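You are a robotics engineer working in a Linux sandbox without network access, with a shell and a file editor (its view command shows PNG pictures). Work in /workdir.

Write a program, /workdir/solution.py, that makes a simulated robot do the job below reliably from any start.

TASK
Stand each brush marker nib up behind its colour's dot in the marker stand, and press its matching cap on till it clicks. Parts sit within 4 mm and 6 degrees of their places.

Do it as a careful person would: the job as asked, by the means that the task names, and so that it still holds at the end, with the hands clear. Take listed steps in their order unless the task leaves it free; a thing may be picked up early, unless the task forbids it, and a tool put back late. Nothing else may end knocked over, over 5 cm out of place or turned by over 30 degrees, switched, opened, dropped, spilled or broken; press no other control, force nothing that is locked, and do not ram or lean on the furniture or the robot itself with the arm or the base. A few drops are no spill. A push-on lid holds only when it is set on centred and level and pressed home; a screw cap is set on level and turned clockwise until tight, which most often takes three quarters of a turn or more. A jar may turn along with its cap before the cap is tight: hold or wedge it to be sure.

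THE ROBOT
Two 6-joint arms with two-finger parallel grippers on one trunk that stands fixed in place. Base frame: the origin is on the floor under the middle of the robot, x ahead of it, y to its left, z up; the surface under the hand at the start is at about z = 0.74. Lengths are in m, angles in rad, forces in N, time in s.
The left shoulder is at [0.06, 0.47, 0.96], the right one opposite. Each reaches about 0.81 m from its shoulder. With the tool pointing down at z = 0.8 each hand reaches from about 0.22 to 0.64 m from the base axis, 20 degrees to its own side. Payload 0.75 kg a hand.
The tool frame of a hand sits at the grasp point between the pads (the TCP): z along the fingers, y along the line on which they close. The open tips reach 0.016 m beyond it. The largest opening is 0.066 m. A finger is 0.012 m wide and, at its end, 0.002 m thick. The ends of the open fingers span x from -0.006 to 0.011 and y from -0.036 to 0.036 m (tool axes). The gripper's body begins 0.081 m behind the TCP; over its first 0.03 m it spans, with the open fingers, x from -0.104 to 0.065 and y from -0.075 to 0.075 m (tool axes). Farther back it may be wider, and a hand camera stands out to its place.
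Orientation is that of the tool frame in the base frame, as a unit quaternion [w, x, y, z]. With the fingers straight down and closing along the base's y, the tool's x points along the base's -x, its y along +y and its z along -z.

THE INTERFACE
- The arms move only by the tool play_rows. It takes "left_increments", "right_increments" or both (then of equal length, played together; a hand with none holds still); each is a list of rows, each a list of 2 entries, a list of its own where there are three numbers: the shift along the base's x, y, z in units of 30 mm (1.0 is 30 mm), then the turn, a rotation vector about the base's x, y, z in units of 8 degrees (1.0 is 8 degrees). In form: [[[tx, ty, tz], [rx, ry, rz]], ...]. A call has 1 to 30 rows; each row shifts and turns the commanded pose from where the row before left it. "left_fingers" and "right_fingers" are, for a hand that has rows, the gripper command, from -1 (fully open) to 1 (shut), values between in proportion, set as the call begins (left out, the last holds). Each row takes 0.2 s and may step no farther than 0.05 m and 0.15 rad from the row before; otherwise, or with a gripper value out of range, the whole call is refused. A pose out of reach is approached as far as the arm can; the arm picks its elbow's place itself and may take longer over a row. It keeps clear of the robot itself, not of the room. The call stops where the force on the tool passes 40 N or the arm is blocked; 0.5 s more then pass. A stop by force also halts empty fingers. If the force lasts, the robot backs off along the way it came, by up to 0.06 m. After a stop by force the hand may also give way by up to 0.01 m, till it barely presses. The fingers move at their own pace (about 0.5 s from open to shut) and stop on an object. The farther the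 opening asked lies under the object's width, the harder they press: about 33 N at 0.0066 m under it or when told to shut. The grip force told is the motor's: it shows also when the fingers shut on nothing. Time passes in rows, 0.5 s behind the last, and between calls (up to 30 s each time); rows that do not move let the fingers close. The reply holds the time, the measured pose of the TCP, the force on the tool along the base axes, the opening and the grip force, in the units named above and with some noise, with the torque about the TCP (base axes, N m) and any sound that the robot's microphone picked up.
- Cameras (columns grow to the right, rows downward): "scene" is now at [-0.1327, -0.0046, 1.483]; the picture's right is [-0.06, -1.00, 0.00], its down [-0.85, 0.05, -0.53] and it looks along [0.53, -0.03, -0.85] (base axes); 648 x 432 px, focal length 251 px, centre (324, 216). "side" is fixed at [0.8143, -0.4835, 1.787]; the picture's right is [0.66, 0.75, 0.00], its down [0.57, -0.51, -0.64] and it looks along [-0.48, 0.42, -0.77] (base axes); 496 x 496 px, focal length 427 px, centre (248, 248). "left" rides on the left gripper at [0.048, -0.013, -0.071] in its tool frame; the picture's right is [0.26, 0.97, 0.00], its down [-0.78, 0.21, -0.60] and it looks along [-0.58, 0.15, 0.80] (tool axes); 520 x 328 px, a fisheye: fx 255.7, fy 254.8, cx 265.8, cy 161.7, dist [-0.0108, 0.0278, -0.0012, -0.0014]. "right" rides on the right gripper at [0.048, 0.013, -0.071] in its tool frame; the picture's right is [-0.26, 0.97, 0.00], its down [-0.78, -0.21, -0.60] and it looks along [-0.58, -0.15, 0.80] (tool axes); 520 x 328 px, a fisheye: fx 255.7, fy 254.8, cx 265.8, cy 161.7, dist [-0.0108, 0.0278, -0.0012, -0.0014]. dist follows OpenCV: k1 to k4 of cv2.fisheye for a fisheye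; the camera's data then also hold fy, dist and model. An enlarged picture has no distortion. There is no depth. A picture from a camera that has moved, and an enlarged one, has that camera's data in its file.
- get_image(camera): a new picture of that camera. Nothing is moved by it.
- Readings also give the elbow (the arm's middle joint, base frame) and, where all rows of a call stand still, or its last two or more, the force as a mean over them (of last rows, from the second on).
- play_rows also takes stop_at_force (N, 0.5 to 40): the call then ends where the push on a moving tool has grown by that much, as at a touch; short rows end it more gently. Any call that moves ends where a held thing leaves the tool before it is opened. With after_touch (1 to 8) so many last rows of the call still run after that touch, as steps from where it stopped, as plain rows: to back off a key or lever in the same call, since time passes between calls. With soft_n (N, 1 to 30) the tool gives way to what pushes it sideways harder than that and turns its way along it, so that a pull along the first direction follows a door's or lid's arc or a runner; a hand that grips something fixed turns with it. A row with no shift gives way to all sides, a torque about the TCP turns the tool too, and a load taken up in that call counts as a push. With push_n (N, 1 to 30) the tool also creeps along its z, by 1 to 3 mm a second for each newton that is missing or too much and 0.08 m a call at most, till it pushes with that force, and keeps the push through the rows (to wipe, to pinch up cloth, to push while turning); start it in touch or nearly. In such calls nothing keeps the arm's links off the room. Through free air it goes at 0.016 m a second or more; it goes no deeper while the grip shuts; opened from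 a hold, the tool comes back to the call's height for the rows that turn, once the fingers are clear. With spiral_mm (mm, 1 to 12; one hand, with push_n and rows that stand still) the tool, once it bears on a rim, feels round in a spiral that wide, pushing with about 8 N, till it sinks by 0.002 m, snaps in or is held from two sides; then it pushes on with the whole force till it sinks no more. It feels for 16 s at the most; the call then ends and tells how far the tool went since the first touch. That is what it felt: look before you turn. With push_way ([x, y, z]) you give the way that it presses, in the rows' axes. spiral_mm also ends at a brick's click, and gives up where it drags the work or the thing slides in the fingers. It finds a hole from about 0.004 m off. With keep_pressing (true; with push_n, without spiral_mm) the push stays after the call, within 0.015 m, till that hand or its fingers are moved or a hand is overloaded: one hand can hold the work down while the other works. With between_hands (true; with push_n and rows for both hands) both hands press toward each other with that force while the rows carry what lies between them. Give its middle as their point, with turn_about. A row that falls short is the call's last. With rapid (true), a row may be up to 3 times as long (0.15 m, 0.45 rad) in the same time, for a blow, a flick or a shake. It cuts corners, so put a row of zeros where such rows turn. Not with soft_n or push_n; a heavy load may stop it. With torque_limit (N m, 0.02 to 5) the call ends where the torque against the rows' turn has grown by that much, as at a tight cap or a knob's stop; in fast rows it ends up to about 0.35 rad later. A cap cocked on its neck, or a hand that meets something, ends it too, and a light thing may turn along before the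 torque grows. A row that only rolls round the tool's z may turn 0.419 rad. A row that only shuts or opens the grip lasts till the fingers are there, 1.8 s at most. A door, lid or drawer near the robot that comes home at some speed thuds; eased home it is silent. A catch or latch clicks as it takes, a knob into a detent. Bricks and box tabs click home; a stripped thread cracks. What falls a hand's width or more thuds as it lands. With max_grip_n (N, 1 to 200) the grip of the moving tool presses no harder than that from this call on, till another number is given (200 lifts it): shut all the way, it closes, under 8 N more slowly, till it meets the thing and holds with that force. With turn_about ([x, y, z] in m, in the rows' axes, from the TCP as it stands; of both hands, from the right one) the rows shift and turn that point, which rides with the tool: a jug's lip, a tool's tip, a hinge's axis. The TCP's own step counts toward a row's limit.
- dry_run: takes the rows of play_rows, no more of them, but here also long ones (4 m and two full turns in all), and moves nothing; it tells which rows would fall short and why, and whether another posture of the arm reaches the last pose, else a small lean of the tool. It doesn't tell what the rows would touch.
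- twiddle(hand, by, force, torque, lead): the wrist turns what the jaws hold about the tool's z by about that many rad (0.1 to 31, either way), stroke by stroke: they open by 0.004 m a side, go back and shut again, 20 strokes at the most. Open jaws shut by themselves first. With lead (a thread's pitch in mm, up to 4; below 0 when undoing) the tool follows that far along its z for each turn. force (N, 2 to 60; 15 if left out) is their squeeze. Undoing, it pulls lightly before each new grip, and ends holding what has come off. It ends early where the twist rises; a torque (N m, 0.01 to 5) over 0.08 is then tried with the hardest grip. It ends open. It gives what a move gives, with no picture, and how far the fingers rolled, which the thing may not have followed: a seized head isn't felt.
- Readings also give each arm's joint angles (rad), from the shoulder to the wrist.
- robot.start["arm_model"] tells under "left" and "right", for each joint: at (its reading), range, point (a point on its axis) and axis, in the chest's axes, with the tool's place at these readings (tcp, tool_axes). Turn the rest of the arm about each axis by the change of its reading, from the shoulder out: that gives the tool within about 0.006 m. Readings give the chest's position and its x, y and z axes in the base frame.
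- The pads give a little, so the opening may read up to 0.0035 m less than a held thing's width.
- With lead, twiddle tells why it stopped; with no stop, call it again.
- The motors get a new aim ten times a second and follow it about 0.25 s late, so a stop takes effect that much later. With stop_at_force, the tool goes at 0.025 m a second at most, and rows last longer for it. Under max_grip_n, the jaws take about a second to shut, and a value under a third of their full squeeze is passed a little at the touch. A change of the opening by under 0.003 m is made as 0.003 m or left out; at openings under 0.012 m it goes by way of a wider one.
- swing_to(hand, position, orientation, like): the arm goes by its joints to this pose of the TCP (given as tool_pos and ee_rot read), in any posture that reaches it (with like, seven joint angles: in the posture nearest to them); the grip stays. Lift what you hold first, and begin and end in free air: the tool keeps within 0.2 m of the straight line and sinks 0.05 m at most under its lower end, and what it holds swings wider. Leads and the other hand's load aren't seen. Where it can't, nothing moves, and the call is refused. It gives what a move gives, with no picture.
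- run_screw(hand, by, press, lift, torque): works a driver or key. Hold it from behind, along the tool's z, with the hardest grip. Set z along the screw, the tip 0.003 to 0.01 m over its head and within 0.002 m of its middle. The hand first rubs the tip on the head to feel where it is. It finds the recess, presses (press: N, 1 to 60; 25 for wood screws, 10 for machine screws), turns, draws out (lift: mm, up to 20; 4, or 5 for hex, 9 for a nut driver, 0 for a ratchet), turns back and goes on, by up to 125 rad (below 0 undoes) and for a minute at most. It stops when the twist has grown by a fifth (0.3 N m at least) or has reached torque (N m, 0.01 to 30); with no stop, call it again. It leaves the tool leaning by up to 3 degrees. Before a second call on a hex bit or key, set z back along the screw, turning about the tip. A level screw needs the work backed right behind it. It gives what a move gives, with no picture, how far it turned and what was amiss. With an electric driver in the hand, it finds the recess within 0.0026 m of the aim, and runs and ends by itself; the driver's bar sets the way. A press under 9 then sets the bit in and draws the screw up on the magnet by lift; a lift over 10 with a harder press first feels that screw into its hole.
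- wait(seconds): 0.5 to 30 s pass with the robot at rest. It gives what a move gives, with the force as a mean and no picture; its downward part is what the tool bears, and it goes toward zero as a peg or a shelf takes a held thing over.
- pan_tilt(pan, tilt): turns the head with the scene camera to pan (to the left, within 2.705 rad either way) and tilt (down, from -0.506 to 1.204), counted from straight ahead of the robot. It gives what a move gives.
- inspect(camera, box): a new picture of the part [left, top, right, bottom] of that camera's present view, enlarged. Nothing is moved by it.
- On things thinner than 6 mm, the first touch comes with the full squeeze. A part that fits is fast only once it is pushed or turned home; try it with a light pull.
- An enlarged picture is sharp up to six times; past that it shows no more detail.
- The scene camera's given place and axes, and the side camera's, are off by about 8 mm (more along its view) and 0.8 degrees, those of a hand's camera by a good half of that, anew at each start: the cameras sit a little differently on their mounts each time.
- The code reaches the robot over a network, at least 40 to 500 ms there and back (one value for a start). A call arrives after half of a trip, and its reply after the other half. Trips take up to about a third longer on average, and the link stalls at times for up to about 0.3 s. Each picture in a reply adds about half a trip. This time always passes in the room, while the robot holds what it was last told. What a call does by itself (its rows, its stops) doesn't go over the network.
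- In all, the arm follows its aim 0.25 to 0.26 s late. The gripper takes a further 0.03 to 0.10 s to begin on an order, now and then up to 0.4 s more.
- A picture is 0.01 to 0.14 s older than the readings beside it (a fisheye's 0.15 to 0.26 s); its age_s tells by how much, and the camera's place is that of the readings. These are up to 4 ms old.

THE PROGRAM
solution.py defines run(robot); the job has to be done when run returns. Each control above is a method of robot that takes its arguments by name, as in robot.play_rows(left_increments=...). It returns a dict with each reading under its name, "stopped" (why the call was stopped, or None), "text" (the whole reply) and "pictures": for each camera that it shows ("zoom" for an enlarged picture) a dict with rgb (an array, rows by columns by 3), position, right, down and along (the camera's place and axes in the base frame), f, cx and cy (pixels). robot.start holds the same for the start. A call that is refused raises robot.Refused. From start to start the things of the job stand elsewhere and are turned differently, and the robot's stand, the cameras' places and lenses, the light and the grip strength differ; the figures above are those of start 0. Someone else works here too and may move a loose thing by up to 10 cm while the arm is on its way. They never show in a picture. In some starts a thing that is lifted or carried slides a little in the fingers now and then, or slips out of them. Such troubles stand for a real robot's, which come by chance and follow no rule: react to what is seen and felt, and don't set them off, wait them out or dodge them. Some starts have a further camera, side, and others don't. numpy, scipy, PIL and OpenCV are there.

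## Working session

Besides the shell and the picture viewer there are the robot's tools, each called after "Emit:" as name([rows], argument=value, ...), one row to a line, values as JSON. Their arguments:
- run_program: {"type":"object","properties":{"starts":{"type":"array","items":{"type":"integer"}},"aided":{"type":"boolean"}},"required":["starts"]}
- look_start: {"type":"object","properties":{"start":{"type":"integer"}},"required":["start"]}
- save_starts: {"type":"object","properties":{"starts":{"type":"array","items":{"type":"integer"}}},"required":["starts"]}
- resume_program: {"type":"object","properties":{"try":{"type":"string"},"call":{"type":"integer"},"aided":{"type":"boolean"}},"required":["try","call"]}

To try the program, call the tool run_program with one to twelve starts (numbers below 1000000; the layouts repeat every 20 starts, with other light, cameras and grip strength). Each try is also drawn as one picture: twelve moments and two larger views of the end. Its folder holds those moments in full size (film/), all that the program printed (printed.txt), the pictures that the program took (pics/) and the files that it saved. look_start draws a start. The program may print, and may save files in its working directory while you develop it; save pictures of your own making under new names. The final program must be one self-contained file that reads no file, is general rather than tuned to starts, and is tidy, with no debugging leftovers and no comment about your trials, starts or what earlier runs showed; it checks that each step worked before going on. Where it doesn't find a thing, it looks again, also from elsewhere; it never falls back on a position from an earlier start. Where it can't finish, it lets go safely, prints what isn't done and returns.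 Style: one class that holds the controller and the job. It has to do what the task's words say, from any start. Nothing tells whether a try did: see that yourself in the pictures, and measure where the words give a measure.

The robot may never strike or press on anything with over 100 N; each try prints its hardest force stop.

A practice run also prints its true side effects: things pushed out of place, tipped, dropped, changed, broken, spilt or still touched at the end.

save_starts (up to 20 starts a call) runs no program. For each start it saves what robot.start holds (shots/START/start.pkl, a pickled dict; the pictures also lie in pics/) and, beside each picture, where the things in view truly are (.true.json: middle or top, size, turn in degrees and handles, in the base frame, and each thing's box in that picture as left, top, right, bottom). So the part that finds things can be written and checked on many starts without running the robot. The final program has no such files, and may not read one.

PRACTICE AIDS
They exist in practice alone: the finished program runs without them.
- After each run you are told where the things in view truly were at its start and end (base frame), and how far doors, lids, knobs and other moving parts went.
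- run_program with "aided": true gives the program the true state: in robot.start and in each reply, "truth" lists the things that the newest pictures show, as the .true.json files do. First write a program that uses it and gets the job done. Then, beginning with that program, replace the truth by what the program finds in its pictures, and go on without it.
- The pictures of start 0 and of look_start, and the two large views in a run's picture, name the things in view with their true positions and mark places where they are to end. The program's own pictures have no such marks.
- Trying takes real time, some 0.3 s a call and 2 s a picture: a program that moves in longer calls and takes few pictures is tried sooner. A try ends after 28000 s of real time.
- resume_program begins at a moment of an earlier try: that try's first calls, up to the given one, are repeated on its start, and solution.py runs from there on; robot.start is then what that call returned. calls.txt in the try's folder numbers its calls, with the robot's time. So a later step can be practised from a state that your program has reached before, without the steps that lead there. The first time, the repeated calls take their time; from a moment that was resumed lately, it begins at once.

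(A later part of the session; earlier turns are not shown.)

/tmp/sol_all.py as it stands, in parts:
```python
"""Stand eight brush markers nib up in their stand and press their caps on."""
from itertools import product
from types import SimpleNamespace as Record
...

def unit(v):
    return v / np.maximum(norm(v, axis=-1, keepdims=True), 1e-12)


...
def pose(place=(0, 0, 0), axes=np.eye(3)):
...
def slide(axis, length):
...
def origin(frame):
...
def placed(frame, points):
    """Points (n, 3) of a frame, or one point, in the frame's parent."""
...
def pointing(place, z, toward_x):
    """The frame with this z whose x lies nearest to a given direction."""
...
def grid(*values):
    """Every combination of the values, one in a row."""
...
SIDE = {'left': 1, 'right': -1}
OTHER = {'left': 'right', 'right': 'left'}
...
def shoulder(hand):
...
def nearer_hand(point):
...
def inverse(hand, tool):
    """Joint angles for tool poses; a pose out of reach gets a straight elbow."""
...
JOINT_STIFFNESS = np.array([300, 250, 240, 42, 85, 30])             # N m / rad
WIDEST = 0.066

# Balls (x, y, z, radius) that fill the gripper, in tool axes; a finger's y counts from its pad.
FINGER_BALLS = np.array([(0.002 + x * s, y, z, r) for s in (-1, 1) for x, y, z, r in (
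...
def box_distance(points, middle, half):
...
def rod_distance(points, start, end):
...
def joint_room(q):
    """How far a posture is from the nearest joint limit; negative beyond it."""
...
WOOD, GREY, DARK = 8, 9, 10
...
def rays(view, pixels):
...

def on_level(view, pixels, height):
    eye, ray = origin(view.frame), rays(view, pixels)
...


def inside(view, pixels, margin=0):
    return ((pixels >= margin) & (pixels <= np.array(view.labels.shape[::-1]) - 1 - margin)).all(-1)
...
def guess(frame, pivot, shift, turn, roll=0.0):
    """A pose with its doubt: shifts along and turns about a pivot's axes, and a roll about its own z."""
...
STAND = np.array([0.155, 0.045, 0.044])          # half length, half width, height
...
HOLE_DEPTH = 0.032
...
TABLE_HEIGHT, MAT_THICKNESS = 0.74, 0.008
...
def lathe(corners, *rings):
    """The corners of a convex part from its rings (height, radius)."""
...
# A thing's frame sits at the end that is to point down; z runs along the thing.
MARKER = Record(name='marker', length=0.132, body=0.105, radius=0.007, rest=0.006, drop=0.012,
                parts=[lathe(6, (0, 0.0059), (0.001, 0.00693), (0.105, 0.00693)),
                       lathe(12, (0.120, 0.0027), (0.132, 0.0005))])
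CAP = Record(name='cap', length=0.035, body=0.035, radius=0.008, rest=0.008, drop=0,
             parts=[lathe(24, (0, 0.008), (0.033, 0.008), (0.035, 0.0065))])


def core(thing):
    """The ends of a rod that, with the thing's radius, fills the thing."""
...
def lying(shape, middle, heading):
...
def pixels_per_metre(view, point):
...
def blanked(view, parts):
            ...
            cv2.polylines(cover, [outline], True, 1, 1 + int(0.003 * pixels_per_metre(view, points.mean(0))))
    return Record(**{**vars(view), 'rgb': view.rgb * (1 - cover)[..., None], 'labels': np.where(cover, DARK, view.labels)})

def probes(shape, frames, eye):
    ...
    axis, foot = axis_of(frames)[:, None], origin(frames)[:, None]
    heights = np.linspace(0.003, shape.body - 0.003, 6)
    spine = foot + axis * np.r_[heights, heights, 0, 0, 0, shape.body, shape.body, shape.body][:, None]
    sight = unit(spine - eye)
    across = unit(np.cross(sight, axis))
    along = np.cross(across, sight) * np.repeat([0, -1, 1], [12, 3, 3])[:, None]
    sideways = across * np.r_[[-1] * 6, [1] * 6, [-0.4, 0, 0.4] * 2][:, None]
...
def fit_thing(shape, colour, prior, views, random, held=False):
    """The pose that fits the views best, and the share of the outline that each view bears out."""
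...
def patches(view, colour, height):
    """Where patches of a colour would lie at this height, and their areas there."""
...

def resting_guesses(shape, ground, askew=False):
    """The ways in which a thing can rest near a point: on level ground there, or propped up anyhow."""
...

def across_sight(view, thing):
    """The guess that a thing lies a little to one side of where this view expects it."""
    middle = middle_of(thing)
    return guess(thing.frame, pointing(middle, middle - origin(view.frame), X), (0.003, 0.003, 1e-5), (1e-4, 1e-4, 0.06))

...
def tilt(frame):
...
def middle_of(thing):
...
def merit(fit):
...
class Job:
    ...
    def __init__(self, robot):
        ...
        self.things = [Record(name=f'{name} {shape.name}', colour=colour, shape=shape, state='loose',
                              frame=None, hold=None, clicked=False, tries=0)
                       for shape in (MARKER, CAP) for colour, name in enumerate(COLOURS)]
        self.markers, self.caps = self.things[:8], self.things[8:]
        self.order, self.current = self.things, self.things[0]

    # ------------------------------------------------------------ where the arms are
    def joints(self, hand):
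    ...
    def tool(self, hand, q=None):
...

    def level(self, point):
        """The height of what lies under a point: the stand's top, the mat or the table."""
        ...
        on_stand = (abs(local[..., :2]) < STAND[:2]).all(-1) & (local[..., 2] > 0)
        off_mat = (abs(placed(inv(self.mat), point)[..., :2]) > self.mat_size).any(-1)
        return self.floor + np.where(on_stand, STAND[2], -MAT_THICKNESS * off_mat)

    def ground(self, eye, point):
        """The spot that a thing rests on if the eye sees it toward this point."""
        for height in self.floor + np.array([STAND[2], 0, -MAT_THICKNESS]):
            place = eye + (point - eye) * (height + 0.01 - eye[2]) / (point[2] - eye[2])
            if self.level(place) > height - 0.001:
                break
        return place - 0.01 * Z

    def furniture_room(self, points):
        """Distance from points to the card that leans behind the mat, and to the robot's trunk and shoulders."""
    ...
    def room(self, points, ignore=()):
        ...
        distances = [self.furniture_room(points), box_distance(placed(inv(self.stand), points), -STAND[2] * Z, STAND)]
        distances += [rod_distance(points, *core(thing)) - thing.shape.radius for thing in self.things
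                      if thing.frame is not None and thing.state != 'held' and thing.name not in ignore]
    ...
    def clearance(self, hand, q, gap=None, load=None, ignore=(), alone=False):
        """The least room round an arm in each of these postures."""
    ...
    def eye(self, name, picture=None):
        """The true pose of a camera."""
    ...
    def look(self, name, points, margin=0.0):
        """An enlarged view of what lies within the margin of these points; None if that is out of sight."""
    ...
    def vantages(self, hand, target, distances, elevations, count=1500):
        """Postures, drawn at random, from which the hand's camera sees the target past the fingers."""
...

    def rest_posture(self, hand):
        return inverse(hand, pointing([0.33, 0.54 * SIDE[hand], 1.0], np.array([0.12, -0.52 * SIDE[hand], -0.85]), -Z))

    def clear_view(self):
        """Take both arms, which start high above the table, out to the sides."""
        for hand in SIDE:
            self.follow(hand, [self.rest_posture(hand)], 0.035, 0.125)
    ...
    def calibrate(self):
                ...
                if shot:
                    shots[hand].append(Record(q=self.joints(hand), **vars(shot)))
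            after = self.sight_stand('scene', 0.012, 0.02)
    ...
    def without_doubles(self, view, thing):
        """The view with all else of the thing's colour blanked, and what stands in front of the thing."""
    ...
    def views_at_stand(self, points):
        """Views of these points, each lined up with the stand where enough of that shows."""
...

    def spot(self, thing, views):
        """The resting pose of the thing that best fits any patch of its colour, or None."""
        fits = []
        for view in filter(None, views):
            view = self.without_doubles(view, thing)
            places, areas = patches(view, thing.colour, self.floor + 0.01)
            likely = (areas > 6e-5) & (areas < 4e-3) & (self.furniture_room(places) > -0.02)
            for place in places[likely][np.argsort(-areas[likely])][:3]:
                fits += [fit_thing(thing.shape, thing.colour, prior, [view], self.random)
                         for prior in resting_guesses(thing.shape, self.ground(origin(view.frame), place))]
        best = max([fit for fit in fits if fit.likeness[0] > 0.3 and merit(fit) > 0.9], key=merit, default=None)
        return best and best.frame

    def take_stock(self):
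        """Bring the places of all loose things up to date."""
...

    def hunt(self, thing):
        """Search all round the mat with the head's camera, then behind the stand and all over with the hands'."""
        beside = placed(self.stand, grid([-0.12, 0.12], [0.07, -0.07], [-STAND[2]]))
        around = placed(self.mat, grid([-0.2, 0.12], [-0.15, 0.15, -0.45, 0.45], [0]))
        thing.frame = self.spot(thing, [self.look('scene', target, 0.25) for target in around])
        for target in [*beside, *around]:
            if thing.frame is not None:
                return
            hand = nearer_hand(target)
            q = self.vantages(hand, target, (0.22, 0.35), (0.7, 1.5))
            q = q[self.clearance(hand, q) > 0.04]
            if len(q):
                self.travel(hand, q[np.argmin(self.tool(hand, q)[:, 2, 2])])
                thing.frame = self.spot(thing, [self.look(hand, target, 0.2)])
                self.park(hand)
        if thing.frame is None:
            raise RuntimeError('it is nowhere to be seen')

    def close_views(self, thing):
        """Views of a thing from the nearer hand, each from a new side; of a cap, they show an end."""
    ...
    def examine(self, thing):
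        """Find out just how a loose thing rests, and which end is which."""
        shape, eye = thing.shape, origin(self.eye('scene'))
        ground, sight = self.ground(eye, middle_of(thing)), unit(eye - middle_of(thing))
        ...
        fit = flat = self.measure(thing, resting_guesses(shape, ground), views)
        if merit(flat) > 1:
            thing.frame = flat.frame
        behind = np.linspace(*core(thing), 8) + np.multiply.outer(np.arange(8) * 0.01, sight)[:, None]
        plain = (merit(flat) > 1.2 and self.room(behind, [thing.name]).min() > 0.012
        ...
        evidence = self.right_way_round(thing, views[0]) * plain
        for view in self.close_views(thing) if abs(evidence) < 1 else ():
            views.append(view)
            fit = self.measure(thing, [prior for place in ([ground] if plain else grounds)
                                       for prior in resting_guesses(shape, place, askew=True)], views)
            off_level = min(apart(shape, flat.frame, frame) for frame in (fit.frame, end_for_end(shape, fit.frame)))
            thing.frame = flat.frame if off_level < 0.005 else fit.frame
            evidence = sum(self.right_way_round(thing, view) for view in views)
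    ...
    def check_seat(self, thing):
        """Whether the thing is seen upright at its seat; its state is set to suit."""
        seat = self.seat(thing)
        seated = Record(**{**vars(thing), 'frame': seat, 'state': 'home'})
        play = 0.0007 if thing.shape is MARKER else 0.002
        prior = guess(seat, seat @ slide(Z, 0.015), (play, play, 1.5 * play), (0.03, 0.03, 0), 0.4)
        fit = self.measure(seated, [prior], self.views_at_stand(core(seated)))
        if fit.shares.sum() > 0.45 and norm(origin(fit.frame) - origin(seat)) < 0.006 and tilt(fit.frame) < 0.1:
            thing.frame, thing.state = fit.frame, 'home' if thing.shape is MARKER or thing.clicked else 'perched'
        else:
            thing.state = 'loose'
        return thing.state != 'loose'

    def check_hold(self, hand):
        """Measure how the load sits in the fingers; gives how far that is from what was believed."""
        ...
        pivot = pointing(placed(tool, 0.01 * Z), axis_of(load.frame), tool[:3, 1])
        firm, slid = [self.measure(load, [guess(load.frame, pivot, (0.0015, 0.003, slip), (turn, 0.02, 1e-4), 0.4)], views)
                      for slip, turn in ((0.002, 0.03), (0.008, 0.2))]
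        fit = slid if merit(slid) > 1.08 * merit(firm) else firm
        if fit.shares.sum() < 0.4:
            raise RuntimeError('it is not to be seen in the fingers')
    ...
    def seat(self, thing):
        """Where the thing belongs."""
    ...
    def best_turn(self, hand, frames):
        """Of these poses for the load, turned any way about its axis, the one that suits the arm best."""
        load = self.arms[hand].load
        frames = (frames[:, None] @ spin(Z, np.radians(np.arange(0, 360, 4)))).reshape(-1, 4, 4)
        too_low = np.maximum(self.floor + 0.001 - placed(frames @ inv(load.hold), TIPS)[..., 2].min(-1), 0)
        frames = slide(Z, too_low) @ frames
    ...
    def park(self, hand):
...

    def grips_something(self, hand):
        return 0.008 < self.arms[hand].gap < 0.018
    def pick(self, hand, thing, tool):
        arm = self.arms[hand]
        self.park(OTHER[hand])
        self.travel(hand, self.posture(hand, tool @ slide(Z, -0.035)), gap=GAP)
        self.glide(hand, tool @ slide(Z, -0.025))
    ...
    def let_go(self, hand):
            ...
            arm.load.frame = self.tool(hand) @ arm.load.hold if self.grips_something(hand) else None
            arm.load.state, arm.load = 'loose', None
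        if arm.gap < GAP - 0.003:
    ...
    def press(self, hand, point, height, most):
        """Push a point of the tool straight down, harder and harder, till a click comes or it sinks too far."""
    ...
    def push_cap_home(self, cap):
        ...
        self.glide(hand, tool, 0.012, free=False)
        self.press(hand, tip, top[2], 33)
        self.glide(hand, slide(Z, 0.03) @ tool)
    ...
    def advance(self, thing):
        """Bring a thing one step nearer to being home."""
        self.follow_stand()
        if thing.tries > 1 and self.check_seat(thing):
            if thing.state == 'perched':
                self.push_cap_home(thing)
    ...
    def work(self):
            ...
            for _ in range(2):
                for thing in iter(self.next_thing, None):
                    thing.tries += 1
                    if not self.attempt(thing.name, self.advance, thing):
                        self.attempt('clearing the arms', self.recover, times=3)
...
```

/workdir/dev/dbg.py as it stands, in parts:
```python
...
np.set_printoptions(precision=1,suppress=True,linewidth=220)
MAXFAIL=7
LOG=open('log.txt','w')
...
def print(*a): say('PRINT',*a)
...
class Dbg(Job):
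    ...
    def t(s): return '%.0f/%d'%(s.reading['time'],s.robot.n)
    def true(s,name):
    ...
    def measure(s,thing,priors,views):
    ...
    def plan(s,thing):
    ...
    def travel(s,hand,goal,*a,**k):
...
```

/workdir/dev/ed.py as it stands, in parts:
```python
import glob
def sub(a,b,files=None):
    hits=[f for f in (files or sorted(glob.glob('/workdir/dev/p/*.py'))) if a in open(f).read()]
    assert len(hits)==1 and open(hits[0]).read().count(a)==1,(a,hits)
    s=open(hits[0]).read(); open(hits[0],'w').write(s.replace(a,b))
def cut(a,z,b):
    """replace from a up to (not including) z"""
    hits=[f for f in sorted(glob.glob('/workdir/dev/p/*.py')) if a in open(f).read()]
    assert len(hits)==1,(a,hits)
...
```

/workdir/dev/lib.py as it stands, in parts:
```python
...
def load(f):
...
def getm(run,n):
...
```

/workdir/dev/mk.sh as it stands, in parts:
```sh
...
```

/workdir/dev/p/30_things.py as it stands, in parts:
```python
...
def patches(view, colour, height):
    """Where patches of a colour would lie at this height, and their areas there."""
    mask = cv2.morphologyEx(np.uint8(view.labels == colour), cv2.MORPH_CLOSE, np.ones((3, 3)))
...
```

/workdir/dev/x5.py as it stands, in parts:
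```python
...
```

View /tmp/a.png

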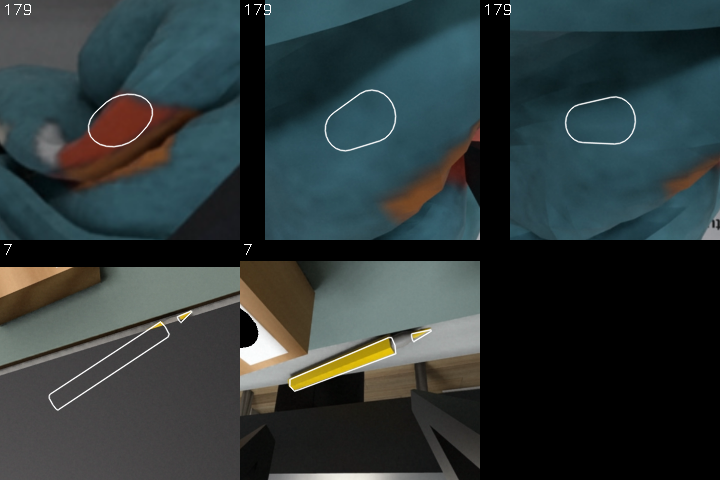

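```bash
cd /workdir && cat > /tmp/e.py <<'E'
exec(open('/workdir/dev/ed.py').read())
sub("""                for thing in iter(self.next_thing, None):
                    thing.tries += 1
""","""                for thing in iter(self.next_thing, None):
""")
sub('''being home."""
''','''being home."""
        self.current = thing
        thing.tries += 1
''')
sub("self.order, self.current = self.things, self.things[0]","self.order, self.current = self.things, self.things[0]\n        self.focus = np.array([0.6, 0, TABLE_HEIGHT])")
sub("self.press(hand, tip, top[2], 33)","self.press(hand, tip, top[2], 36)")
cut("    def rest_posture(self, hand):","    def clear_view",'''    def rest_posture(self, hand):
        """Out to the side, where the hand's camera sees the focus of the work between the open fingers."""
        place = np.array([0.33, 0.54 * SIDE[hand], 1.0])
        return inverse(hand, pointing(place, unit((self.focus - place) * [1, 1, 0]) - 1.5 * Z, -Z))

''')
sub('''    def ground(self, eye, point):
        """The spot that a thing rests on if the eye sees it toward this point."""
        for height in self.floor + np.array([STAND[2], 0, -MAT_THICKNESS]):
            place = eye + (point - eye) * (height + 0.01 - eye[2]) / (point[2] - eye[2])
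            if self.level(place) > height - 0.001:
                break
        return place - 0.01 * Z
''','''    def resting_place(self, eye, point, rise):
        """Where a line of sight first comes down to this height over the stand, the mat or the table."""
        for height in self.floor + np.array([STAND[2], 0, -MAT_THICKNESS]):
            place = at_height(eye, point, height + rise)
            if self.level(place) > height - 0.001:
                break
        return place
''')
cut("def on_level(view, pixels, height):","def inside",'''def at_height(eye, point, height):
    """Where the line from an eye down through a point is at this height."""
    ray = point - eye
    return eye + ray * (height - eye[2]) / np.minimum(ray[..., 2:], -1e-3)


def on_level(view, pixels, height):
    return at_height(origin(view.frame), origin(view.frame) + rays(view, pixels), height)


''')
cut("def resting_guesses(","def across_sight",'''def resting_guesses(shape, find_middle, askew=False):
    """The ways in which a thing can lie or stand, level or propped up anyhow.

    find_middle gives the thing's place from the height of its middle over what it rests on.
    """
    headings = np.radians(range(0, 360 if shape is MARKER else 180, 60))
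    frames = [*lying(shape, find_middle(shape.rest), headings), pose(find_middle(shape.body / 2) - shape.body / 2 * Z)]
    return [guess(frame, pose(placed(frame, shape.body / 2 * Z)),
                  (0.007, 0.007, 0.007 * askew), (0.3 * askew, 0.3 * askew, 0.4)) for frame in frames]


''')
cut("    def spot(self, thing, views):","    def take_stock",'''    def spot(self, thing, views):
        """The resting pose that best fits any patch of the thing's colour, or None; off the mat it must fit well."""
        fits = []
        for view in filter(None, views):
            view = self.without_doubles(view, thing)
            places, areas = patches(view, thing.colour, self.floor + 0.01)
            likely = (areas > 6e-5) & (areas < 4e-3) & (self.beyond_mat(places) < 0.15) & (self.card_room(places) > -0.02)
            for place in places[likely][np.argsort(-areas[likely])][:3]:
                priors = resting_guesses(thing.shape, partial(self.resting_place, origin(view.frame), place))
                fits += [fit_thing(thing.shape, thing.colour, prior, [view], self.random) for prior in priors]
        fits = [fit for fit in fits if merit(fit) > (0.9 if self.beyond_mat(origin(fit.frame)) < 0 else 1.4)]
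        return max(fits, key=merit).frame if fits else None

''')
sub("from itertools import","from functools import partial\nfrom itertools import")
sub("from itertools import product","from itertools import islice, product")
sub('''        off_mat = (abs(placed(inv(self.mat), point)[..., :2]) > self.mat_size).any(-1)
        return self.floor + np.where(on_stand, STAND[2], -MAT_THICKNESS * off_mat)''','''        return self.floor + np.where(on_stand, STAND[2], -MAT_THICKNESS * (self.beyond_mat(point) > 0))''')
sub("    def level(self, point):","""    def beyond_mat(self, points):
        return (abs(placed(inv(self.mat), points)[..., :2]) - self.mat_size).max(-1)

    def level(self, point):""")
cut("    def furniture_room(self, points):","        distances += [rod_distance(points, *core",'''    def card_room(self, points):
        """Distance from points to the instruction card that leans behind the mat."""
        x, y, z = np.moveaxis(placed(inv(self.mat), points), -1, 0)
        return np.max([0.87 * (self.mat_size[0] - x) + 0.5 * z, abs(y) - 0.26, z - 0.28], 0)

    def room(self, points, ignore=()):
        """Distance from points to the card, the robot's trunk, the stand and the things, but not to the mat."""
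        distances = [self.card_room(points), box_distance(points, *TRUNK),
                     box_distance(placed(inv(self.stand), points), -STAND[2] * Z, STAND)]
        distances += [rod_distance(points, shoulder(hand) - Z, shoulder(hand)) - 0.08 for hand in SIDE]
''')
sub("WIDEST = 0.066\n","WIDEST = 0.066\nTRUNK = np.array([[-0.11, 0, 0.6], [0.292, 0.6, 0.235]])            # middle and half size\n")
cut("    def hunt(self, thing):","    def close_views",'''    def hunt(self, thing):
        """Search with the hands' cameras behind the stand and all over the mat, first where the thing was lost."""
        beside = placed(self.stand, grid([-0.12, 0.12], [0.07, -0.07], [-STAND[2]]))
        around = placed(self.mat, grid([-0.9, 0.6], [-0.9, -0.3, 0.3, 0.9], [0]) * np.r_[self.mat_size, 0])
        for target in sorted([*beside, *around], key=lambda place: norm(place - thing.lost_at)):
            hand = nearer_hand(target)
            q = self.vantages(hand, target, (0.22, 0.35), (0.7, 1.5))
            q = q[self.clearance(hand, q) > 0.04]
            if len(q):
                self.travel(hand, q[np.argmin(self.tool(hand, q)[:, 2, 2])])
                thing.frame = self.spot(thing, [self.look(hand, target, 0.2)])
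                self.park(hand)
            if thing.frame is not None:
                return
        raise RuntimeError('it is nowhere to be seen')

''')
sub("frame=None, hold=None, clicked=False, tries=0)","frame=None, hold=None, lost_at=np.zeros(3), clicked=False, tries=0)")
sub("            arm.load.state, arm.load = 'loose', None","            arm.load.state, arm.load.lost_at = 'loose', origin(self.tool(hand))\n            arm.load = None")
cut("        shape, eye = thing.shape, origin(self.eye('scene'))","        if merit(flat) > 1:",'''        shape, eye, middle = thing.shape, origin(self.eye('scene')), middle_of(thing)
        views = [self.look('scene', middle, 0.09)]
        fit = flat = self.measure(thing, resting_guesses(shape, partial(self.resting_place, eye, middle)), views)
''')
sub("np.multiply.outer(np.arange(8) * 0.01, sight)[:, None]","np.outer(np.arange(8) * 0.01, unit(eye - middle))[:, None]")
sub("""        for view in self.close_views(thing) if abs(evidence) < 1 else ():
""","""        heights = [self.level(middle)] if plain else self.floor + np.linspace(0, STAND[2], 3)
        priors = [prior for height in heights for prior in resting_guesses(
            shape, lambda rise: at_height(eye, middle, height + rise), askew=True)]
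        for view in self.close_views(thing) if abs(evidence) < 1 else ():
""")
sub("""            fit = self.measure(thing, [prior for place in ([ground] if plain else grounds)
                                       for prior in resting_guesses(shape, place, askew=True)], views)
""","""            fit = self.measure(thing, priors, views)
""")
sub("thing.frame = flat.frame if off_level < 0.005 else fit.frame","thing.frame = flat.frame if off_level < 0.005 and merit(flat) > 1 else fit.frame")
cut("        seat = self.seat(thing)\n        seated =","            thing.frame, thing.state = fit.frame, 'home' if",'''        seat = self.seat(thing)
        shape, play, lean = (STANDING, 0.0007, 0.012) if thing.shape is MARKER else (CAP, 0.002, 0.03)
        seated = Record(**{**vars(thing), 'shape': shape, 'frame': seat, 'state': 'home'})
        prior = guess(seat, seat @ slide(Z, 0.015), (play, play, 1.5 * play), (lean, lean, 0), 0.4)
        self.watch(thing, *SIDE)
        views = self.views_at_stand(core(seated))
        fit = self.measure(seated, [prior], views)
        if (fit.shares > 0.25).sum() == 1:
            fit = self.measure(seated, [prior], [*views, *islice(self.close_views(seated), 2)])
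            self.watch(thing, *SIDE)
        if (fit.shares > 0.25).sum() > 1 and norm(origin(fit.frame) - origin(seat)) < 0.006 and tilt(fit.frame) < 0.1:
''')
sub("    def grips_something(self, hand):",'''    def watch(self, thing, *hands):
        """Park these hands with their cameras on the thing's seat."""
        self.focus = origin(self.seat(thing))
        for hand in hands:
            self.park(hand)

    def grips_something(self, hand):''')
sub("        self.park(OTHER[hand])\n","        self.watch(thing, OTHER[hand])\n")
sub("MARKER = Record(name='marker', length=0.132, body=0.105, radius=0.007, rest=0.006, drop=0.012,","MARKER = Record(name='marker', length=0.132, body=0.105, radius=0.007, rest=0.006, drop=0.012, hidden=0,")
sub("radius=0.008, rest=0.008, drop=0,\n             parts=[lathe(24, (0, 0.008), (0.033, 0.008), (0.035, 0.0065))])\n","radius=0.008, rest=0.008, drop=0, hidden=0,\n             parts=[lathe(24, (0, 0.008), (0.033, 0.008), (0.035, 0.0065))])\nSTANDING = Record(**{**vars(MARKER), 'hidden': HOLE_DEPTH})\n")
cut("    heights = np.linspace(0.003, shape.body - 0.003, 6)","    sight = unit(spine - eye)",'''    heights = np.linspace(shape.hidden + 0.003, shape.body - 0.003, 6)
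    ends = np.repeat([1 if shape.hidden else -1, 1], 3)
    spine = foot + axis * np.r_[heights, heights, shape.body * (ends > 0)][:, None]
''')
sub("np.repeat([0, -1, 1], [12, 3, 3])[:, None]","np.r_[[0] * 12, ends][:, None]")
sub("def check_hold(self, hand):","def check_hold(self, hand, shape=None):")
sub("""        firm, slid = [self.measure(load, [guess(load.frame, pivot, (0.0015, 0.003, slip), (turn, 0.02, 1e-4), 0.4)], views)
                      for slip, turn in ((0.002, 0.03), (0.008, 0.2))]
        fit = slid if merit(slid) > 1.08 * merit(firm) else firm
""","""        seen = Record(**{**vars(load), 'shape': shape or load.shape})
        firm, slid = [self.measure(seen, [guess(load.frame, pivot, (0.0015, 0.003, slip), (turn, 0.02, 0), 0.4)], views)
                      for slip, turn in ((0.002, 0.03), (0.008, 0.2))]
        needed = 1.08 if (slid.shares > 0.2).sum() > 1 else 1.4
        fit = slid if merit(slid) > needed * merit(firm) else firm
""")
sub("""        load = self.arms[hand].load
        self.check_hold(hand)
""","""        load = self.arms[hand].load
        self.check_hold(hand, STANDING if load.shape is MARKER else CAP)
""")
sub("(0.003, 0.003, 1e-5), (1e-4, 1e-4, 0.06))","(0.003, 0.003, 0), (0, 0, 0.06))")
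sub("def unit(v):","""def changed(record, **changes):
    return Record(**{**vars(record), **changes})


def unit(v):""")
sub("Record(**{**vars(load), 'shape': shape or load.shape})","changed(load, shape=shape or load.shape)")
sub("Record(**{**vars(MARKER), 'hidden': HOLE_DEPTH})","changed(MARKER, hidden=HOLE_DEPTH)")
sub("Record(**{**vars(thing), 'shape': shape, 'frame': seat, 'state': 'home'})","changed(thing, shape=shape, frame=seat, state='home')")
sub("Record(**{**vars(view), 'rgb': view.rgb * (1 - cover)[..., None], 'labels': np.where(cover, DARK, view.labels)})","changed(view, rgb=view.rgb * (1 - cover)[..., None], labels=np.where(cover, DARK, view.labels))")
sub("Record(q=self.joints(hand), **vars(shot))","changed(shot, q=self.joints(hand))")
E
python3 /tmp/e.py; sed -i 's/^MAXFAIL=7/MAXFAIL=12/' dev/dbg.py; dev/mk.sh dev/dbg.py dev/x5.py; cat > /tmp/v.py <<'E'
exec(open('/workdir/dev/lib.py').read())
j=fake(8)
for f in ([.25,-.2],[.25,.2],[.7,.2],[.7,-.2],[.6,0]):
    j.focus=np.r_[f,.8]; q=j.rest_posture('left'); print(f,q.round(2),joint_room(q).round(2),j.clearance('left',q).round(3))
j=getjob(sorted(glob.glob('/workdir/runs/016_start32/s/*fail*'))[0])
try: p=j.plan(j.things[0]); print(p.hand,p.grip,p.cost)
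except RuntimeError as e: print(e)
for run,n in (('016_start28',174),('016_start28',323),('016_start32',7),('015_start19',15)):
    j=getjob(sorted(glob.glob(f'/workdir/runs/{run}/s/*'))[1]); m=getm(run,n); t=[t for t in j.things if t.name==m.name][0]; t.frame=None
    for v in m.views: f=j.spot(t,[v]); print(run,n,None if f is None else (placed(f,t.shape.length/2*Z)-m.true.c,f[2,2].round(2)))
E
python3 /tmp/v.py; rm -rf runs/00[2-9]*/pics runs/01[0-4]*/pics; df -h /workdir | tail -1
```

```text
1591 solution.py
[0.25, -0.2] [ 0.57 -0.03  1.93 -0.45  1.63  2.31] 0.45 0.159
[0.25, 0.2] [ 0.54  0.    1.89 -0.41  1.68  2.39] 0.4 0.162
[0.7, 0.2] [ 0.66 -0.35  2.25 -0.62  1.21  1.62] 0.5 0.125
[0.7, -0.2] [ 0.65 -0.21  2.12 -0.59  1.39  1.92] 0.63 0.136
[0.6, 0] [ 0.65 -0.21  2.12 -0.59  1.39  1.92] 0.63 0.136
left [0.     3.1416 0.092 ] 0.6482065296304828
016_start28 174 None
016_start28 323 None
016_start28 323 None
016_start28 323 None
016_start32 7 None
016_start32 7 (array([-0.0002, -0.0021,  0.    ]), np.float64(0.0))
015_start19 15 (array([-0.0052, -0.0272,  0.    ]), np.float64(0.0))
/dev/vda        252G  4.4G   77G   6% /
```

```bash
cd /workdir && cat > /tmp/e.py <<'E'
exec(open('/workdir/dev/ed.py').read())
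cut("            places, areas = patches(view, thing.colour","        fits = [fit for fit in fits if merit",'''            options = [[prior for prior in resting_guesses(thing.shape, partial(self.resting_place, origin(view.frame), place))
                        if self.beyond_mat(origin(prior.pivot)) < 0.15 and self.card_room(origin(prior.pivot)) > -0.02]
                       for place in patches(view, thing.colour, self.floor)]
            fits += [fit_thing(thing.shape, thing.colour, prior, [view], self.random)
                     for priors in islice(filter(None, options), 4) for prior in priors]
''')
cut('''    """Where patches of a colour would lie''',"def resting_guesses",'''    """Where the patches of a colour would lie at this height, the largest first; only those of a likely size."""
    mask = cv2.morphologyEx(np.uint8(view.labels == colour), cv2.MORPH_CLOSE, np.ones((3, 3)))
    _, _, stats, middles = cv2.connectedComponentsWithStats(mask)
    places = on_level(view, middles[1:], height)
    areas = stats[1:, 4] / np.array([pixels_per_metre(view, place) for place in places]) ** 2
    return [places[i] for i in np.argsort(-areas) if 6e-5 < areas[i] < 6e-3]


''')
E
python3 /tmp/e.py; dev/mk.sh dev/dbg.py dev/x5.py; python3 /tmp/v.py | tail -7
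```

```text
1592 solution.py
016_start28 174 None
016_start28 323 (array([ 0.0815, -0.0185, -0.06  ]), np.float64(0.0))
016_start28 323 None
016_start28 323 (array([-0.0003, -0.0019,  0.    ]), np.float64(1.0))
016_start32 7 None
016_start32 7 (array([-0.0002, -0.0021,  0.    ]), np.float64(0.0))
015_start19 15 (array([-0.0052, -0.0272,  0.    ]), np.float64(0.0))
```

Emit:
run_program(starts=[28,25,21,24,27,30,33,34], aided=true)

```text
start 28: the program ran to its end; ended at 1036 s after 811 calls; force stops 0; side effects: none; picture: runs/017_start28/film.png
truly, at the start (base frame, m): marker stand middle [0.42, -0.106, 0.77], turned -4.0 degrees; yellow brush marker middle [0.499, 0.221, 0.754], turned 110.0 degrees; orange brush marker middle [0.447, -0.329, 0.754], turned 63.0 degrees; red brush marker middle [0.391, 0.221, 0.754], turned 111.0 degrees; pink brush marker middle [0.335, -0.329, 0.754], turned 65.0 degrees; purple brush marker middle [0.507, -0.321, 0.754], turned 60.0 degrees; blue brush marker middle [0.341, 0.229, 0.754], turned 114.0 degrees; teal brush marker middle [0.395, -0.321, 0.754], turned 61.0 degrees; green brush marker middle [0.449, 0.229, 0.754], turned 113.0 degrees; yellow marker cap middle [0.273, -0.292, 0.765], turned 90.0 degrees; orange marker cap middle [0.273, 0.14, 0.765], turned 90.0 degrees; red marker cap middle [0.292, -0.404, 0.756], turned -174.0 degrees; pink marker cap middle [0.291, 0.241, 0.756], turned -25.0 degrees; purple marker cap middle [0.28, 0.278, 0.756], turned -141.0 degrees; blue marker cap middle [0.273, -0.344, 0.765], turned 90.0 degrees; teal marker cap middle [0.292, 0.196, 0.756], turned -173.0 degrees
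truly, at the end (base frame, m): marker stand middle [0.42, -0.106, 0.77], turned -4.0 degrees; yellow brush marker middle [0.295, -0.086, 0.826], turned -105.0 degrees; orange brush marker middle [0.331, -0.088, 0.826], turned -46.0 degrees; red brush marker middle [0.367, -0.09, 0.826], turned -101.0 degrees; pink brush marker middle [0.404, -0.093, 0.826], turned -78.0 degrees; purple brush marker middle [0.439, -0.095, 0.826], turned -87.0 degrees; blue brush marker middle [0.475, -0.098, 0.826], turned -83.0 degrees; teal brush marker middle [0.511, -0.101, 0.826], turned -56.0 degrees; green brush marker middle [0.547, -0.102, 0.826], turned 102.0 degrees; yellow marker cap middle [0.295, -0.086, 0.883], turned 179.0 degrees; orange marker cap middle [0.331, -0.088, 0.883], turned 177.0 degrees; red marker cap middle [0.367, -0.09, 0.883], turned -112.0 degrees; pink marker cap middle [0.404, -0.093, 0.883], turned 96.0 degrees; purple marker cap middle [0.439, -0.095, 0.883], turned 66.0 degrees; blue marker cap middle [0.475, -0.098, 0.883], turned -120.0 degrees; teal marker cap middle [0.511, -0.101, 0.883], turned 77.0 degrees

start 25: the program ran to its end; ended at 1208 s after 792 calls; force stops 0; side effects: none; picture: runs/017_start25/film.png
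truly, at the start (base frame, m): marker stand middle [0.54, 0.004, 0.77], turned -3.0 degrees; yellow brush marker middle [0.634, 0.324, 0.754], turned 99.0 degrees; orange brush marker middle [0.587, -0.227, 0.754], turned 79.0 degrees; red brush marker middle [0.525, 0.323, 0.754], turned 99.0 degrees; pink brush marker middle [0.475, -0.228, 0.754], turned 81.0 degrees; purple brush marker middle [0.647, -0.218, 0.754], turned 74.0 degrees; blue brush marker middle [0.476, 0.33, 0.754], turned 104.0 degrees; teal brush marker middle [0.535, -0.219, 0.754], turned 75.0 degrees; green brush marker middle [0.583, 0.332, 0.754], turned 102.0 degrees; yellow marker cap middle [0.413, -0.191, 0.765], turned 91.0 degrees; orange marker cap middle [0.408, 0.241, 0.765], turned 91.0 degrees; red marker cap middle [0.414, -0.295, 0.765], turned 91.0 degrees; pink marker cap middle [0.417, 0.334, 0.756], turned 74.0 degrees; purple marker cap middle [0.406, 0.397, 0.765], turned 91.0 degrees; blue marker cap middle [0.413, -0.243, 0.765], turned 91.0 degrees; teal marker cap middle [0.408, 0.293, 0.765], turned 91.0 degrees
truly, at the end (base frame, m): marker stand middle [0.54, 0.004, 0.77], turned -3.0 degrees; yellow brush marker middle [0.415, 0.023, 0.826], turned -102.0 degrees; orange brush marker middle [0.451, 0.02, 0.826], turned -87.0 degrees; red brush marker middle [0.487, 0.019, 0.826], turned -13.0 degrees; pink brush marker middle [0.522, 0.017, 0.826], turned -109.0 degrees; purple brush marker middle [0.559, 0.015, 0.826], turned -41.0 degrees; blue brush marker middle [0.594, 0.013, 0.826], turned -62.0 degrees; teal brush marker middle [0.63, 0.011, 0.826], turned -132.0 degrees; green brush marker middle [0.667, 0.009, 0.826], turned -42.0 degrees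; yellow marker cap middle [0.415, 0.023, 0.883], turned 8.0 degrees; orange marker cap middle [0.451, 0.02, 0.883], turned 52.0 degrees; red marker cap middle [0.487, 0.019, 0.883], turned -7.0 degrees; pink marker cap middle [0.522, 0.017, 0.883], turned 136.0 degrees; purple marker cap middle [0.559, 0.015, 0.883], turned -63.0 degrees; blue marker cap middle [0.594, 0.013, 0.883], turned 177.0 degrees; teal marker cap middle [0.63, 0.011, 0.883], turned -25.0 degrees

start 21: the program ran to its end; ended at 1170 s after 805 calls; force stops 0; side effects: none; picture: runs/017_start21/film.png
truly, at the start (base frame, m): marker stand middle [0.52, -0.031, 0.77], turned 13.0 degrees; yellow brush marker middle [0.608, 0.23, 0.754], turned 108.0 degrees; orange brush marker middle [0.545, -0.319, 0.754], turned 69.0 degrees; red brush marker middle [0.499, 0.232, 0.754], turned 109.0 degrees; pink brush marker middle [0.433, -0.317, 0.754], turned 70.0 degrees; purple brush marker middle [0.605, -0.312, 0.754], turned 65.0 degrees; blue brush marker middle [0.45, 0.241, 0.754], turned 114.0 degrees; teal brush marker middle [0.494, -0.31, 0.754], turned 66.0 degrees; green brush marker middle [0.558, 0.239, 0.754], turned 112.0 degrees; yellow marker cap middle [0.372, -0.279, 0.765], turned 89.0 degrees; orange marker cap middle [0.366, 0.17, 0.756], turned -15.0 degrees; red marker cap middle [0.37, -0.383, 0.765], turned 89.0 degrees; pink marker cap middle [0.382, 0.257, 0.765], turned 89.0 degrees; purple marker cap middle [0.383, 0.309, 0.765], turned 89.0 degrees; blue marker cap middle [0.371, -0.331, 0.765], turned 89.0 degrees; teal marker cap middle [0.371, 0.21, 0.756], turned -18.0 degrees
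truly, at the end (base frame, m): marker stand middle [0.52, -0.031, 0.77], turned 13.0 degrees; yellow brush marker middle [0.395, -0.047, 0.826], turned -98.0 degrees; orange brush marker middle [0.43, -0.038, 0.826], turned -154.0 degrees; red brush marker middle [0.464, -0.031, 0.826], turned -20.0 degrees; pink brush marker middle [0.5, -0.024, 0.826], turned -105.0 degrees; purple brush marker middle [0.534, -0.016, 0.826], turned -80.0 degrees; blue brush marker middle [0.57, -0.007, 0.826], turned -62.0 degrees; teal brush marker middle [0.605, 0.001, 0.826], turned -115.0 degrees; green brush marker middle [0.64, 0.009, 0.826], turned -50.0 degrees; yellow marker cap middle [0.395, -0.047, 0.883], turned -166.0 degrees; orange marker cap middle [0.43, -0.038, 0.883], turned 152.0 degrees; red marker cap middle [0.464, -0.031, 0.883], turned -11.0 degrees; pink marker cap middle [0.5, -0.024, 0.883], turned -29.0 degrees; purple marker cap middle [0.534, -0.016, 0.883], turned -63.0 degrees; blue marker cap middle [0.57, -0.007, 0.883], turned 166.0 degrees; teal marker cap middle [0.605, 0.001, 0.883], turned 96.0 degrees

start 24: the program ran to its end; ended at 1048 s after 807 calls; force stops 0; side effects: none; picture: runs/017_start24/film.png
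truly, at the start (base frame, m): marker stand middle [0.462, 0.001, 0.77], turned -89.0 degrees; yellow brush marker middle [0.539, 0.274, 0.754], turned 111.0 degrees; orange brush marker middle [0.496, -0.277, 0.754], turned 69.0 degrees; red brush marker middle [0.43, 0.272, 0.754], turned 112.0 degrees; pink brush marker middle [0.384, -0.279, 0.754], turned 71.0 degrees; purple brush marker middle [0.555, -0.268, 0.754], turned 66.0 degrees; blue brush marker middle [0.38, 0.279, 0.754], turned 117.0 degrees; teal brush marker middle [0.444, -0.27, 0.754], turned 66.0 degrees; green brush marker middle [0.488, 0.281, 0.754], turned 115.0 degrees; yellow marker cap middle [0.322, -0.224, 0.756], turned 21.0 degrees; orange marker cap middle [0.303, 0.2, 0.756], turned 119.0 degrees; red marker cap middle [0.317, -0.357, 0.756], turned 148.0 degrees; pink marker cap middle [0.312, 0.292, 0.765], turned 91.0 degrees; purple marker cap middle [0.292, 0.362, 0.756], turned -89.0 degrees; blue marker cap middle [0.322, -0.296, 0.765], turned 91.0 degrees; teal marker cap middle [0.313, 0.24, 0.765], turned 91.0 degrees
truly, at the end (base frame, m): marker stand middle [0.462, 0.001, 0.77], turned -89.0 degrees; yellow brush marker middle [0.472, 0.127, 0.826], turned -90.0 degrees; orange brush marker middle [0.473, 0.092, 0.826], turned -106.0 degrees; red brush marker middle [0.474, 0.056, 0.826], turned 6.0 degrees; pink brush marker middle [0.474, 0.02, 0.826], turned -99.0 degrees; purple brush marker middle [0.475, -0.016, 0.826], turned -95.0 degrees; blue brush marker middle [0.476, -0.052, 0.826], turned -7.0 degrees; teal brush marker middle [0.475, -0.089, 0.826], turned -90.0 degrees; green brush marker middle [0.477, -0.124, 0.826], turned 72.0 degrees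; yellow marker cap middle [0.472, 0.127, 0.883], turned 69.0 degrees; orange marker cap middle [0.473, 0.092, 0.883], turned 161.0 degrees; red marker cap middle [0.474, 0.056, 0.883], turned -157.0 degrees; pink marker cap middle [0.474, 0.02, 0.883], turned -87.0 degrees; purple marker cap middle [0.475, -0.016, 0.883], turned -165.0 degrees; blue marker cap middle [0.476, -0.052, 0.883], turned 23.0 degrees; teal marker cap middle [0.475, -0.089, 0.883], turned -140.0 degrees

start 27: the program ran to its end; ended at 1785 s after 1092 calls; force stops 0; side effects: none; picture: runs/017_start27/film.png
truly, at the start (base frame, m): marker stand middle [0.516, -0.046, 0.77], turned -88.0 degrees; yellow brush marker middle [0.589, 0.228, 0.754], turned 112.0 degrees; orange brush marker middle [0.553, -0.324, 0.754], turned 69.0 degrees; red brush marker middle [0.48, 0.224, 0.754], turned 113.0 degrees; pink brush marker middle [0.441, -0.327, 0.754], turned 71.0 degrees; purple brush marker middle [0.612, -0.314, 0.754], turned 66.0 degrees; blue brush marker middle [0.43, 0.231, 0.754], turned 117.0 degrees; teal brush marker middle [0.501, -0.317, 0.754], turned 67.0 degrees; green brush marker middle [0.538, 0.234, 0.754], turned 116.0 degrees; yellow marker cap middle [0.378, -0.292, 0.765], turned 92.0 degrees; orange marker cap middle [0.382, 0.151, 0.756], turned 112.0 degrees; red marker cap middle [0.381, -0.396, 0.765], turned 92.0 degrees; pink marker cap middle [0.362, 0.244, 0.765], turned 92.0 degrees; purple marker cap middle [0.36, 0.296, 0.765], turned 92.0 degrees; blue marker cap middle [0.38, -0.344, 0.765], turned 92.0 degrees; teal marker cap middle [0.363, 0.192, 0.765], turned 92.0 degrees
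truly, at the end (base frame, m): marker stand middle [0.516, -0.046, 0.77], turned -88.0 degrees; yellow brush marker middle [0.523, 0.081, 0.826], turned -87.0 degrees; orange brush marker middle [0.525, 0.045, 0.826], turned -109.0 degrees; red brush marker middle [0.526, 0.009, 0.826], turned -3.0 degrees; pink brush marker middle [0.527, -0.028, 0.826], turned -105.0 degrees; purple brush marker middle [0.527, -0.064, 0.826], turned -161.0 degrees; blue brush marker middle [0.679, -0.121, 0.747], turned -172.0 degrees; teal brush marker middle [0.531, -0.135, 0.826], turned -103.0 degrees; green brush marker middle [0.532, -0.171, 0.826], turned 76.0 degrees; yellow marker cap middle [0.523, 0.081, 0.883], turned -53.0 degrees; orange marker cap middle [0.525, 0.045, 0.883], turned -164.0 degrees; red marker cap middle [0.527, 0.009, 0.883], turned 60.0 degrees; pink marker cap middle [0.527, -0.028, 0.883], turned -111.0 degrees; purple marker cap middle [0.527, -0.064, 0.883], turned 25.0 degrees; blue marker cap middle [0.686, -0.177, 0.748], turned -172.0 degrees; teal marker cap middle [0.531, -0.135, 0.883], turned 14.0 degrees

start 30: the program ran to its end; ended at 1169 s after 842 calls; force stops 0; side effects: none; picture: runs/017_start30/film.png
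truly, at the start (base frame, m): marker stand middle [0.516, 0.066, 0.77], turned -91.0 degrees; yellow brush marker middle [0.601, 0.336, 0.754], turned 110.0 degrees; orange brush marker middle [0.541, -0.214, 0.754], turned 67.0 degrees; red brush marker middle [0.492, 0.337, 0.754], turned 110.0 degrees; pink brush marker middle [0.429, -0.212, 0.754], turned 69.0 degrees; purple brush marker middle [0.601, -0.207, 0.754], turned 64.0 degrees; blue brush marker middle [0.443, 0.346, 0.754], turned 115.0 degrees; teal brush marker middle [0.489, -0.205, 0.754], turned 65.0 degrees; green brush marker middle [0.551, 0.344, 0.754], turned 113.0 degrees; yellow marker cap middle [0.349, -0.172, 0.756], turned 174.0 degrees; orange marker cap middle [0.361, 0.28, 0.756], turned -54.0 degrees; red marker cap middle [0.366, -0.278, 0.765], turned 89.0 degrees; pink marker cap middle [0.375, 0.362, 0.765], turned 89.0 degrees; purple marker cap middle [0.376, 0.414, 0.765], turned 89.0 degrees; blue marker cap middle [0.363, -0.245, 0.756], turned 122.0 degrees; teal marker cap middle [0.363, 0.326, 0.756], turned -123.0 degrees
truly, at the end (base frame, m): marker stand middle [0.516, 0.066, 0.77], turned -91.0 degrees; yellow brush marker middle [0.53, 0.192, 0.826], turned -80.0 degrees; orange brush marker middle [0.529, 0.156, 0.826], turned -169.0 degrees; red brush marker middle [0.529, 0.119, 0.826], turned 7.0 degrees; pink brush marker middle [0.529, 0.083, 0.826], turned -117.0 degrees; purple brush marker middle [0.527, 0.048, 0.826], turned -144.0 degrees; blue brush marker middle [0.527, 0.011, 0.826], turned 33.0 degrees; teal brush marker middle [0.526, -0.025, 0.826], turned -113.0 degrees; green brush marker middle [0.526, -0.06, 0.826], turned -12.0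 degrees; yellow marker cap middle [0.53, 0.192, 0.883], turned -96.0 degrees; orange marker cap middle [0.529, 0.156, 0.883], turned 164.0 degrees; red marker cap middle [0.529, 0.119, 0.883], turned -120.0 degrees; pink marker cap middle [0.529, 0.083, 0.883], turned -83.0 degrees; purple marker cap middle [0.527, 0.048, 0.883], turned -66.0 degrees; blue marker cap middle [0.527, 0.011, 0.883], turned -157.0 degrees; teal marker cap middle [0.526, -0.025, 0.883], turned 157.0 degrees

start 33: the program ran to its end; ended at 1379 s after 860 calls; force stops 0; side effects: none; picture: runs/017_start33/film.png
truly, at the start (base frame, m): marker stand middle [0.466, -0.023, 0.77], turned -60.0 degrees; yellow brush marker middle [0.55, 0.227, 0.754], turned 109.0 degrees; orange brush marker middle [0.501, -0.323, 0.754], turned 72.0 degrees; red brush marker middle [0.441, 0.226, 0.754], turned 110.0 degrees; pink brush marker middle [0.388, -0.324, 0.754], turned 73.0 degrees; purple brush marker middle [0.56, -0.315, 0.754], turned 68.0 degrees; blue brush marker middle [0.392, 0.234, 0.754], turned 114.0 degrees; teal brush marker middle [0.449, -0.316, 0.754], turned 69.0 degrees; green brush marker middle [0.5, 0.235, 0.754], turned 113.0 degrees; yellow marker cap middle [0.321, -0.27, 0.756], turned 45.0 degrees; orange marker cap middle [0.328, 0.169, 0.756], turned 102.0 degrees; red marker cap middle [0.327, -0.391, 0.765], turned 90.0 degrees; pink marker cap middle [0.323, 0.249, 0.765], turned 90.0 degrees; purple marker cap middle [0.323, 0.301, 0.765], turned 90.0 degrees; blue marker cap middle [0.327, -0.339, 0.765], turned 90.0 degrees; teal marker cap middle [0.314, 0.203, 0.756], turned 95.0 degrees
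truly, at the end (base frame, m): marker stand middle [0.466, -0.023, 0.77], turned -60.0 degrees; yellow brush marker middle [0.415, 0.092, 0.826], turned -107.0 degrees; orange brush marker middle [0.432, 0.06, 0.826], turned -94.0 degrees; red brush marker middle [0.45, 0.03, 0.826], turned 35.0 degrees; pink brush marker middle [0.468, -0.003, 0.826], turned -92.0 degrees; purple brush marker middle [0.486, -0.034, 0.826], turned -90.0 degrees; blue brush marker middle [0.504, -0.065, 0.826], turned 90.0 degrees; teal brush marker middle [0.521, -0.096, 0.826], turned -94.0 degrees; green brush marker middle [0.54, -0.127, 0.826], turned 76.0 degrees; yellow marker cap middle [0.415, 0.092, 0.883], turned -119.0 degrees; orange marker cap middle [0.432, 0.06, 0.883], turned -136.0 degrees; red marker cap middle [0.45, 0.03, 0.883], turned 68.0 degrees; pink marker cap middle [0.468, -0.003, 0.883], turned -36.0 degrees; purple marker cap middle [0.486, -0.034, 0.883], turned -12.0 degrees; blue marker cap middle [0.504, -0.065, 0.883], turned -52.0 degrees; teal marker cap middle [0.521, -0.096, 0.883], turned -60.0 degrees

start 34: the program ran to its end; ended at 1118 s after 803 calls; force stops 0; side effects: none; picture: runs/017_start34/film.png
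truly, at the start (base frame, m): marker stand middle [0.451, -0.036, 0.77], turned -180.0 degrees; yellow brush marker middle [0.537, 0.184, 0.754], turned 109.0 degrees; orange brush marker middle [0.489, -0.366, 0.754], turned 74.0 degrees; red brush marker middle [0.428, 0.183, 0.754], turned 110.0 degrees; pink brush marker middle [0.376, -0.367, 0.754], turned 76.0 degrees; purple brush marker middle [0.548, -0.358, 0.754], turned 71.0 degrees; blue brush marker middle [0.379, 0.191, 0.754], turned 115.0 degrees; teal brush marker middle [0.437, -0.359, 0.754], turned 72.0 degrees; green brush marker middle [0.486, 0.192, 0.754], turned 113.0 degrees; yellow marker cap middle [0.315, -0.331, 0.765], turned 90.0 degrees; orange marker cap middle [0.311, 0.101, 0.765], turned 90.0 degrees; red marker cap middle [0.315, -0.435, 0.765], turned 90.0 degrees; pink marker cap middle [0.31, 0.205, 0.765], turned 90.0 degrees; purple marker cap middle [0.31, 0.257, 0.765], turned 90.0 degrees; blue marker cap middle [0.322, -0.366, 0.756], turned 44.0 degrees; teal marker cap middle [0.311, 0.153, 0.765], turned 90.0 degrees
truly, at the end (base frame, m): marker stand middle [0.451, -0.036, 0.77], turned -180.0 degrees; yellow brush marker middle [0.577, -0.046, 0.826], turned -63.0 degrees; orange brush marker middle [0.541, -0.047, 0.826], turned -170.0 degrees; red brush marker middle [0.506, -0.047, 0.826], turned -30.0 degrees; pink brush marker middle [0.469, -0.047, 0.826], turned -174.0 degrees; purple brush marker middle [0.433, -0.048, 0.826], turned -177.0 degrees; blue brush marker middle [0.397, -0.047, 0.826], turned -21.0 degrees; teal brush marker middle [0.361, -0.047, 0.826], turned 179.0 degrees; green brush marker middle [0.326, -0.049, 0.826], turned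 -37.0 degrees; yellow marker cap middle [0.577, -0.046, 0.883], turned -15.0 degrees; orange marker cap middle [0.541, -0.047, 0.883], turned 44.0 degrees; red marker cap middle [0.506, -0.047, 0.883], turned -104.0 degrees; pink marker cap middle [0.469, -0.047, 0.883], turned -109.0 degrees; purple marker cap middle [0.433, -0.048, 0.883], turned -142.0 degrees; blue marker cap middle [0.397, -0.048, 0.883], turned -64.0 degrees; teal marker cap middle [0.361, -0.047, 0.883], turned -137.0 degrees
```

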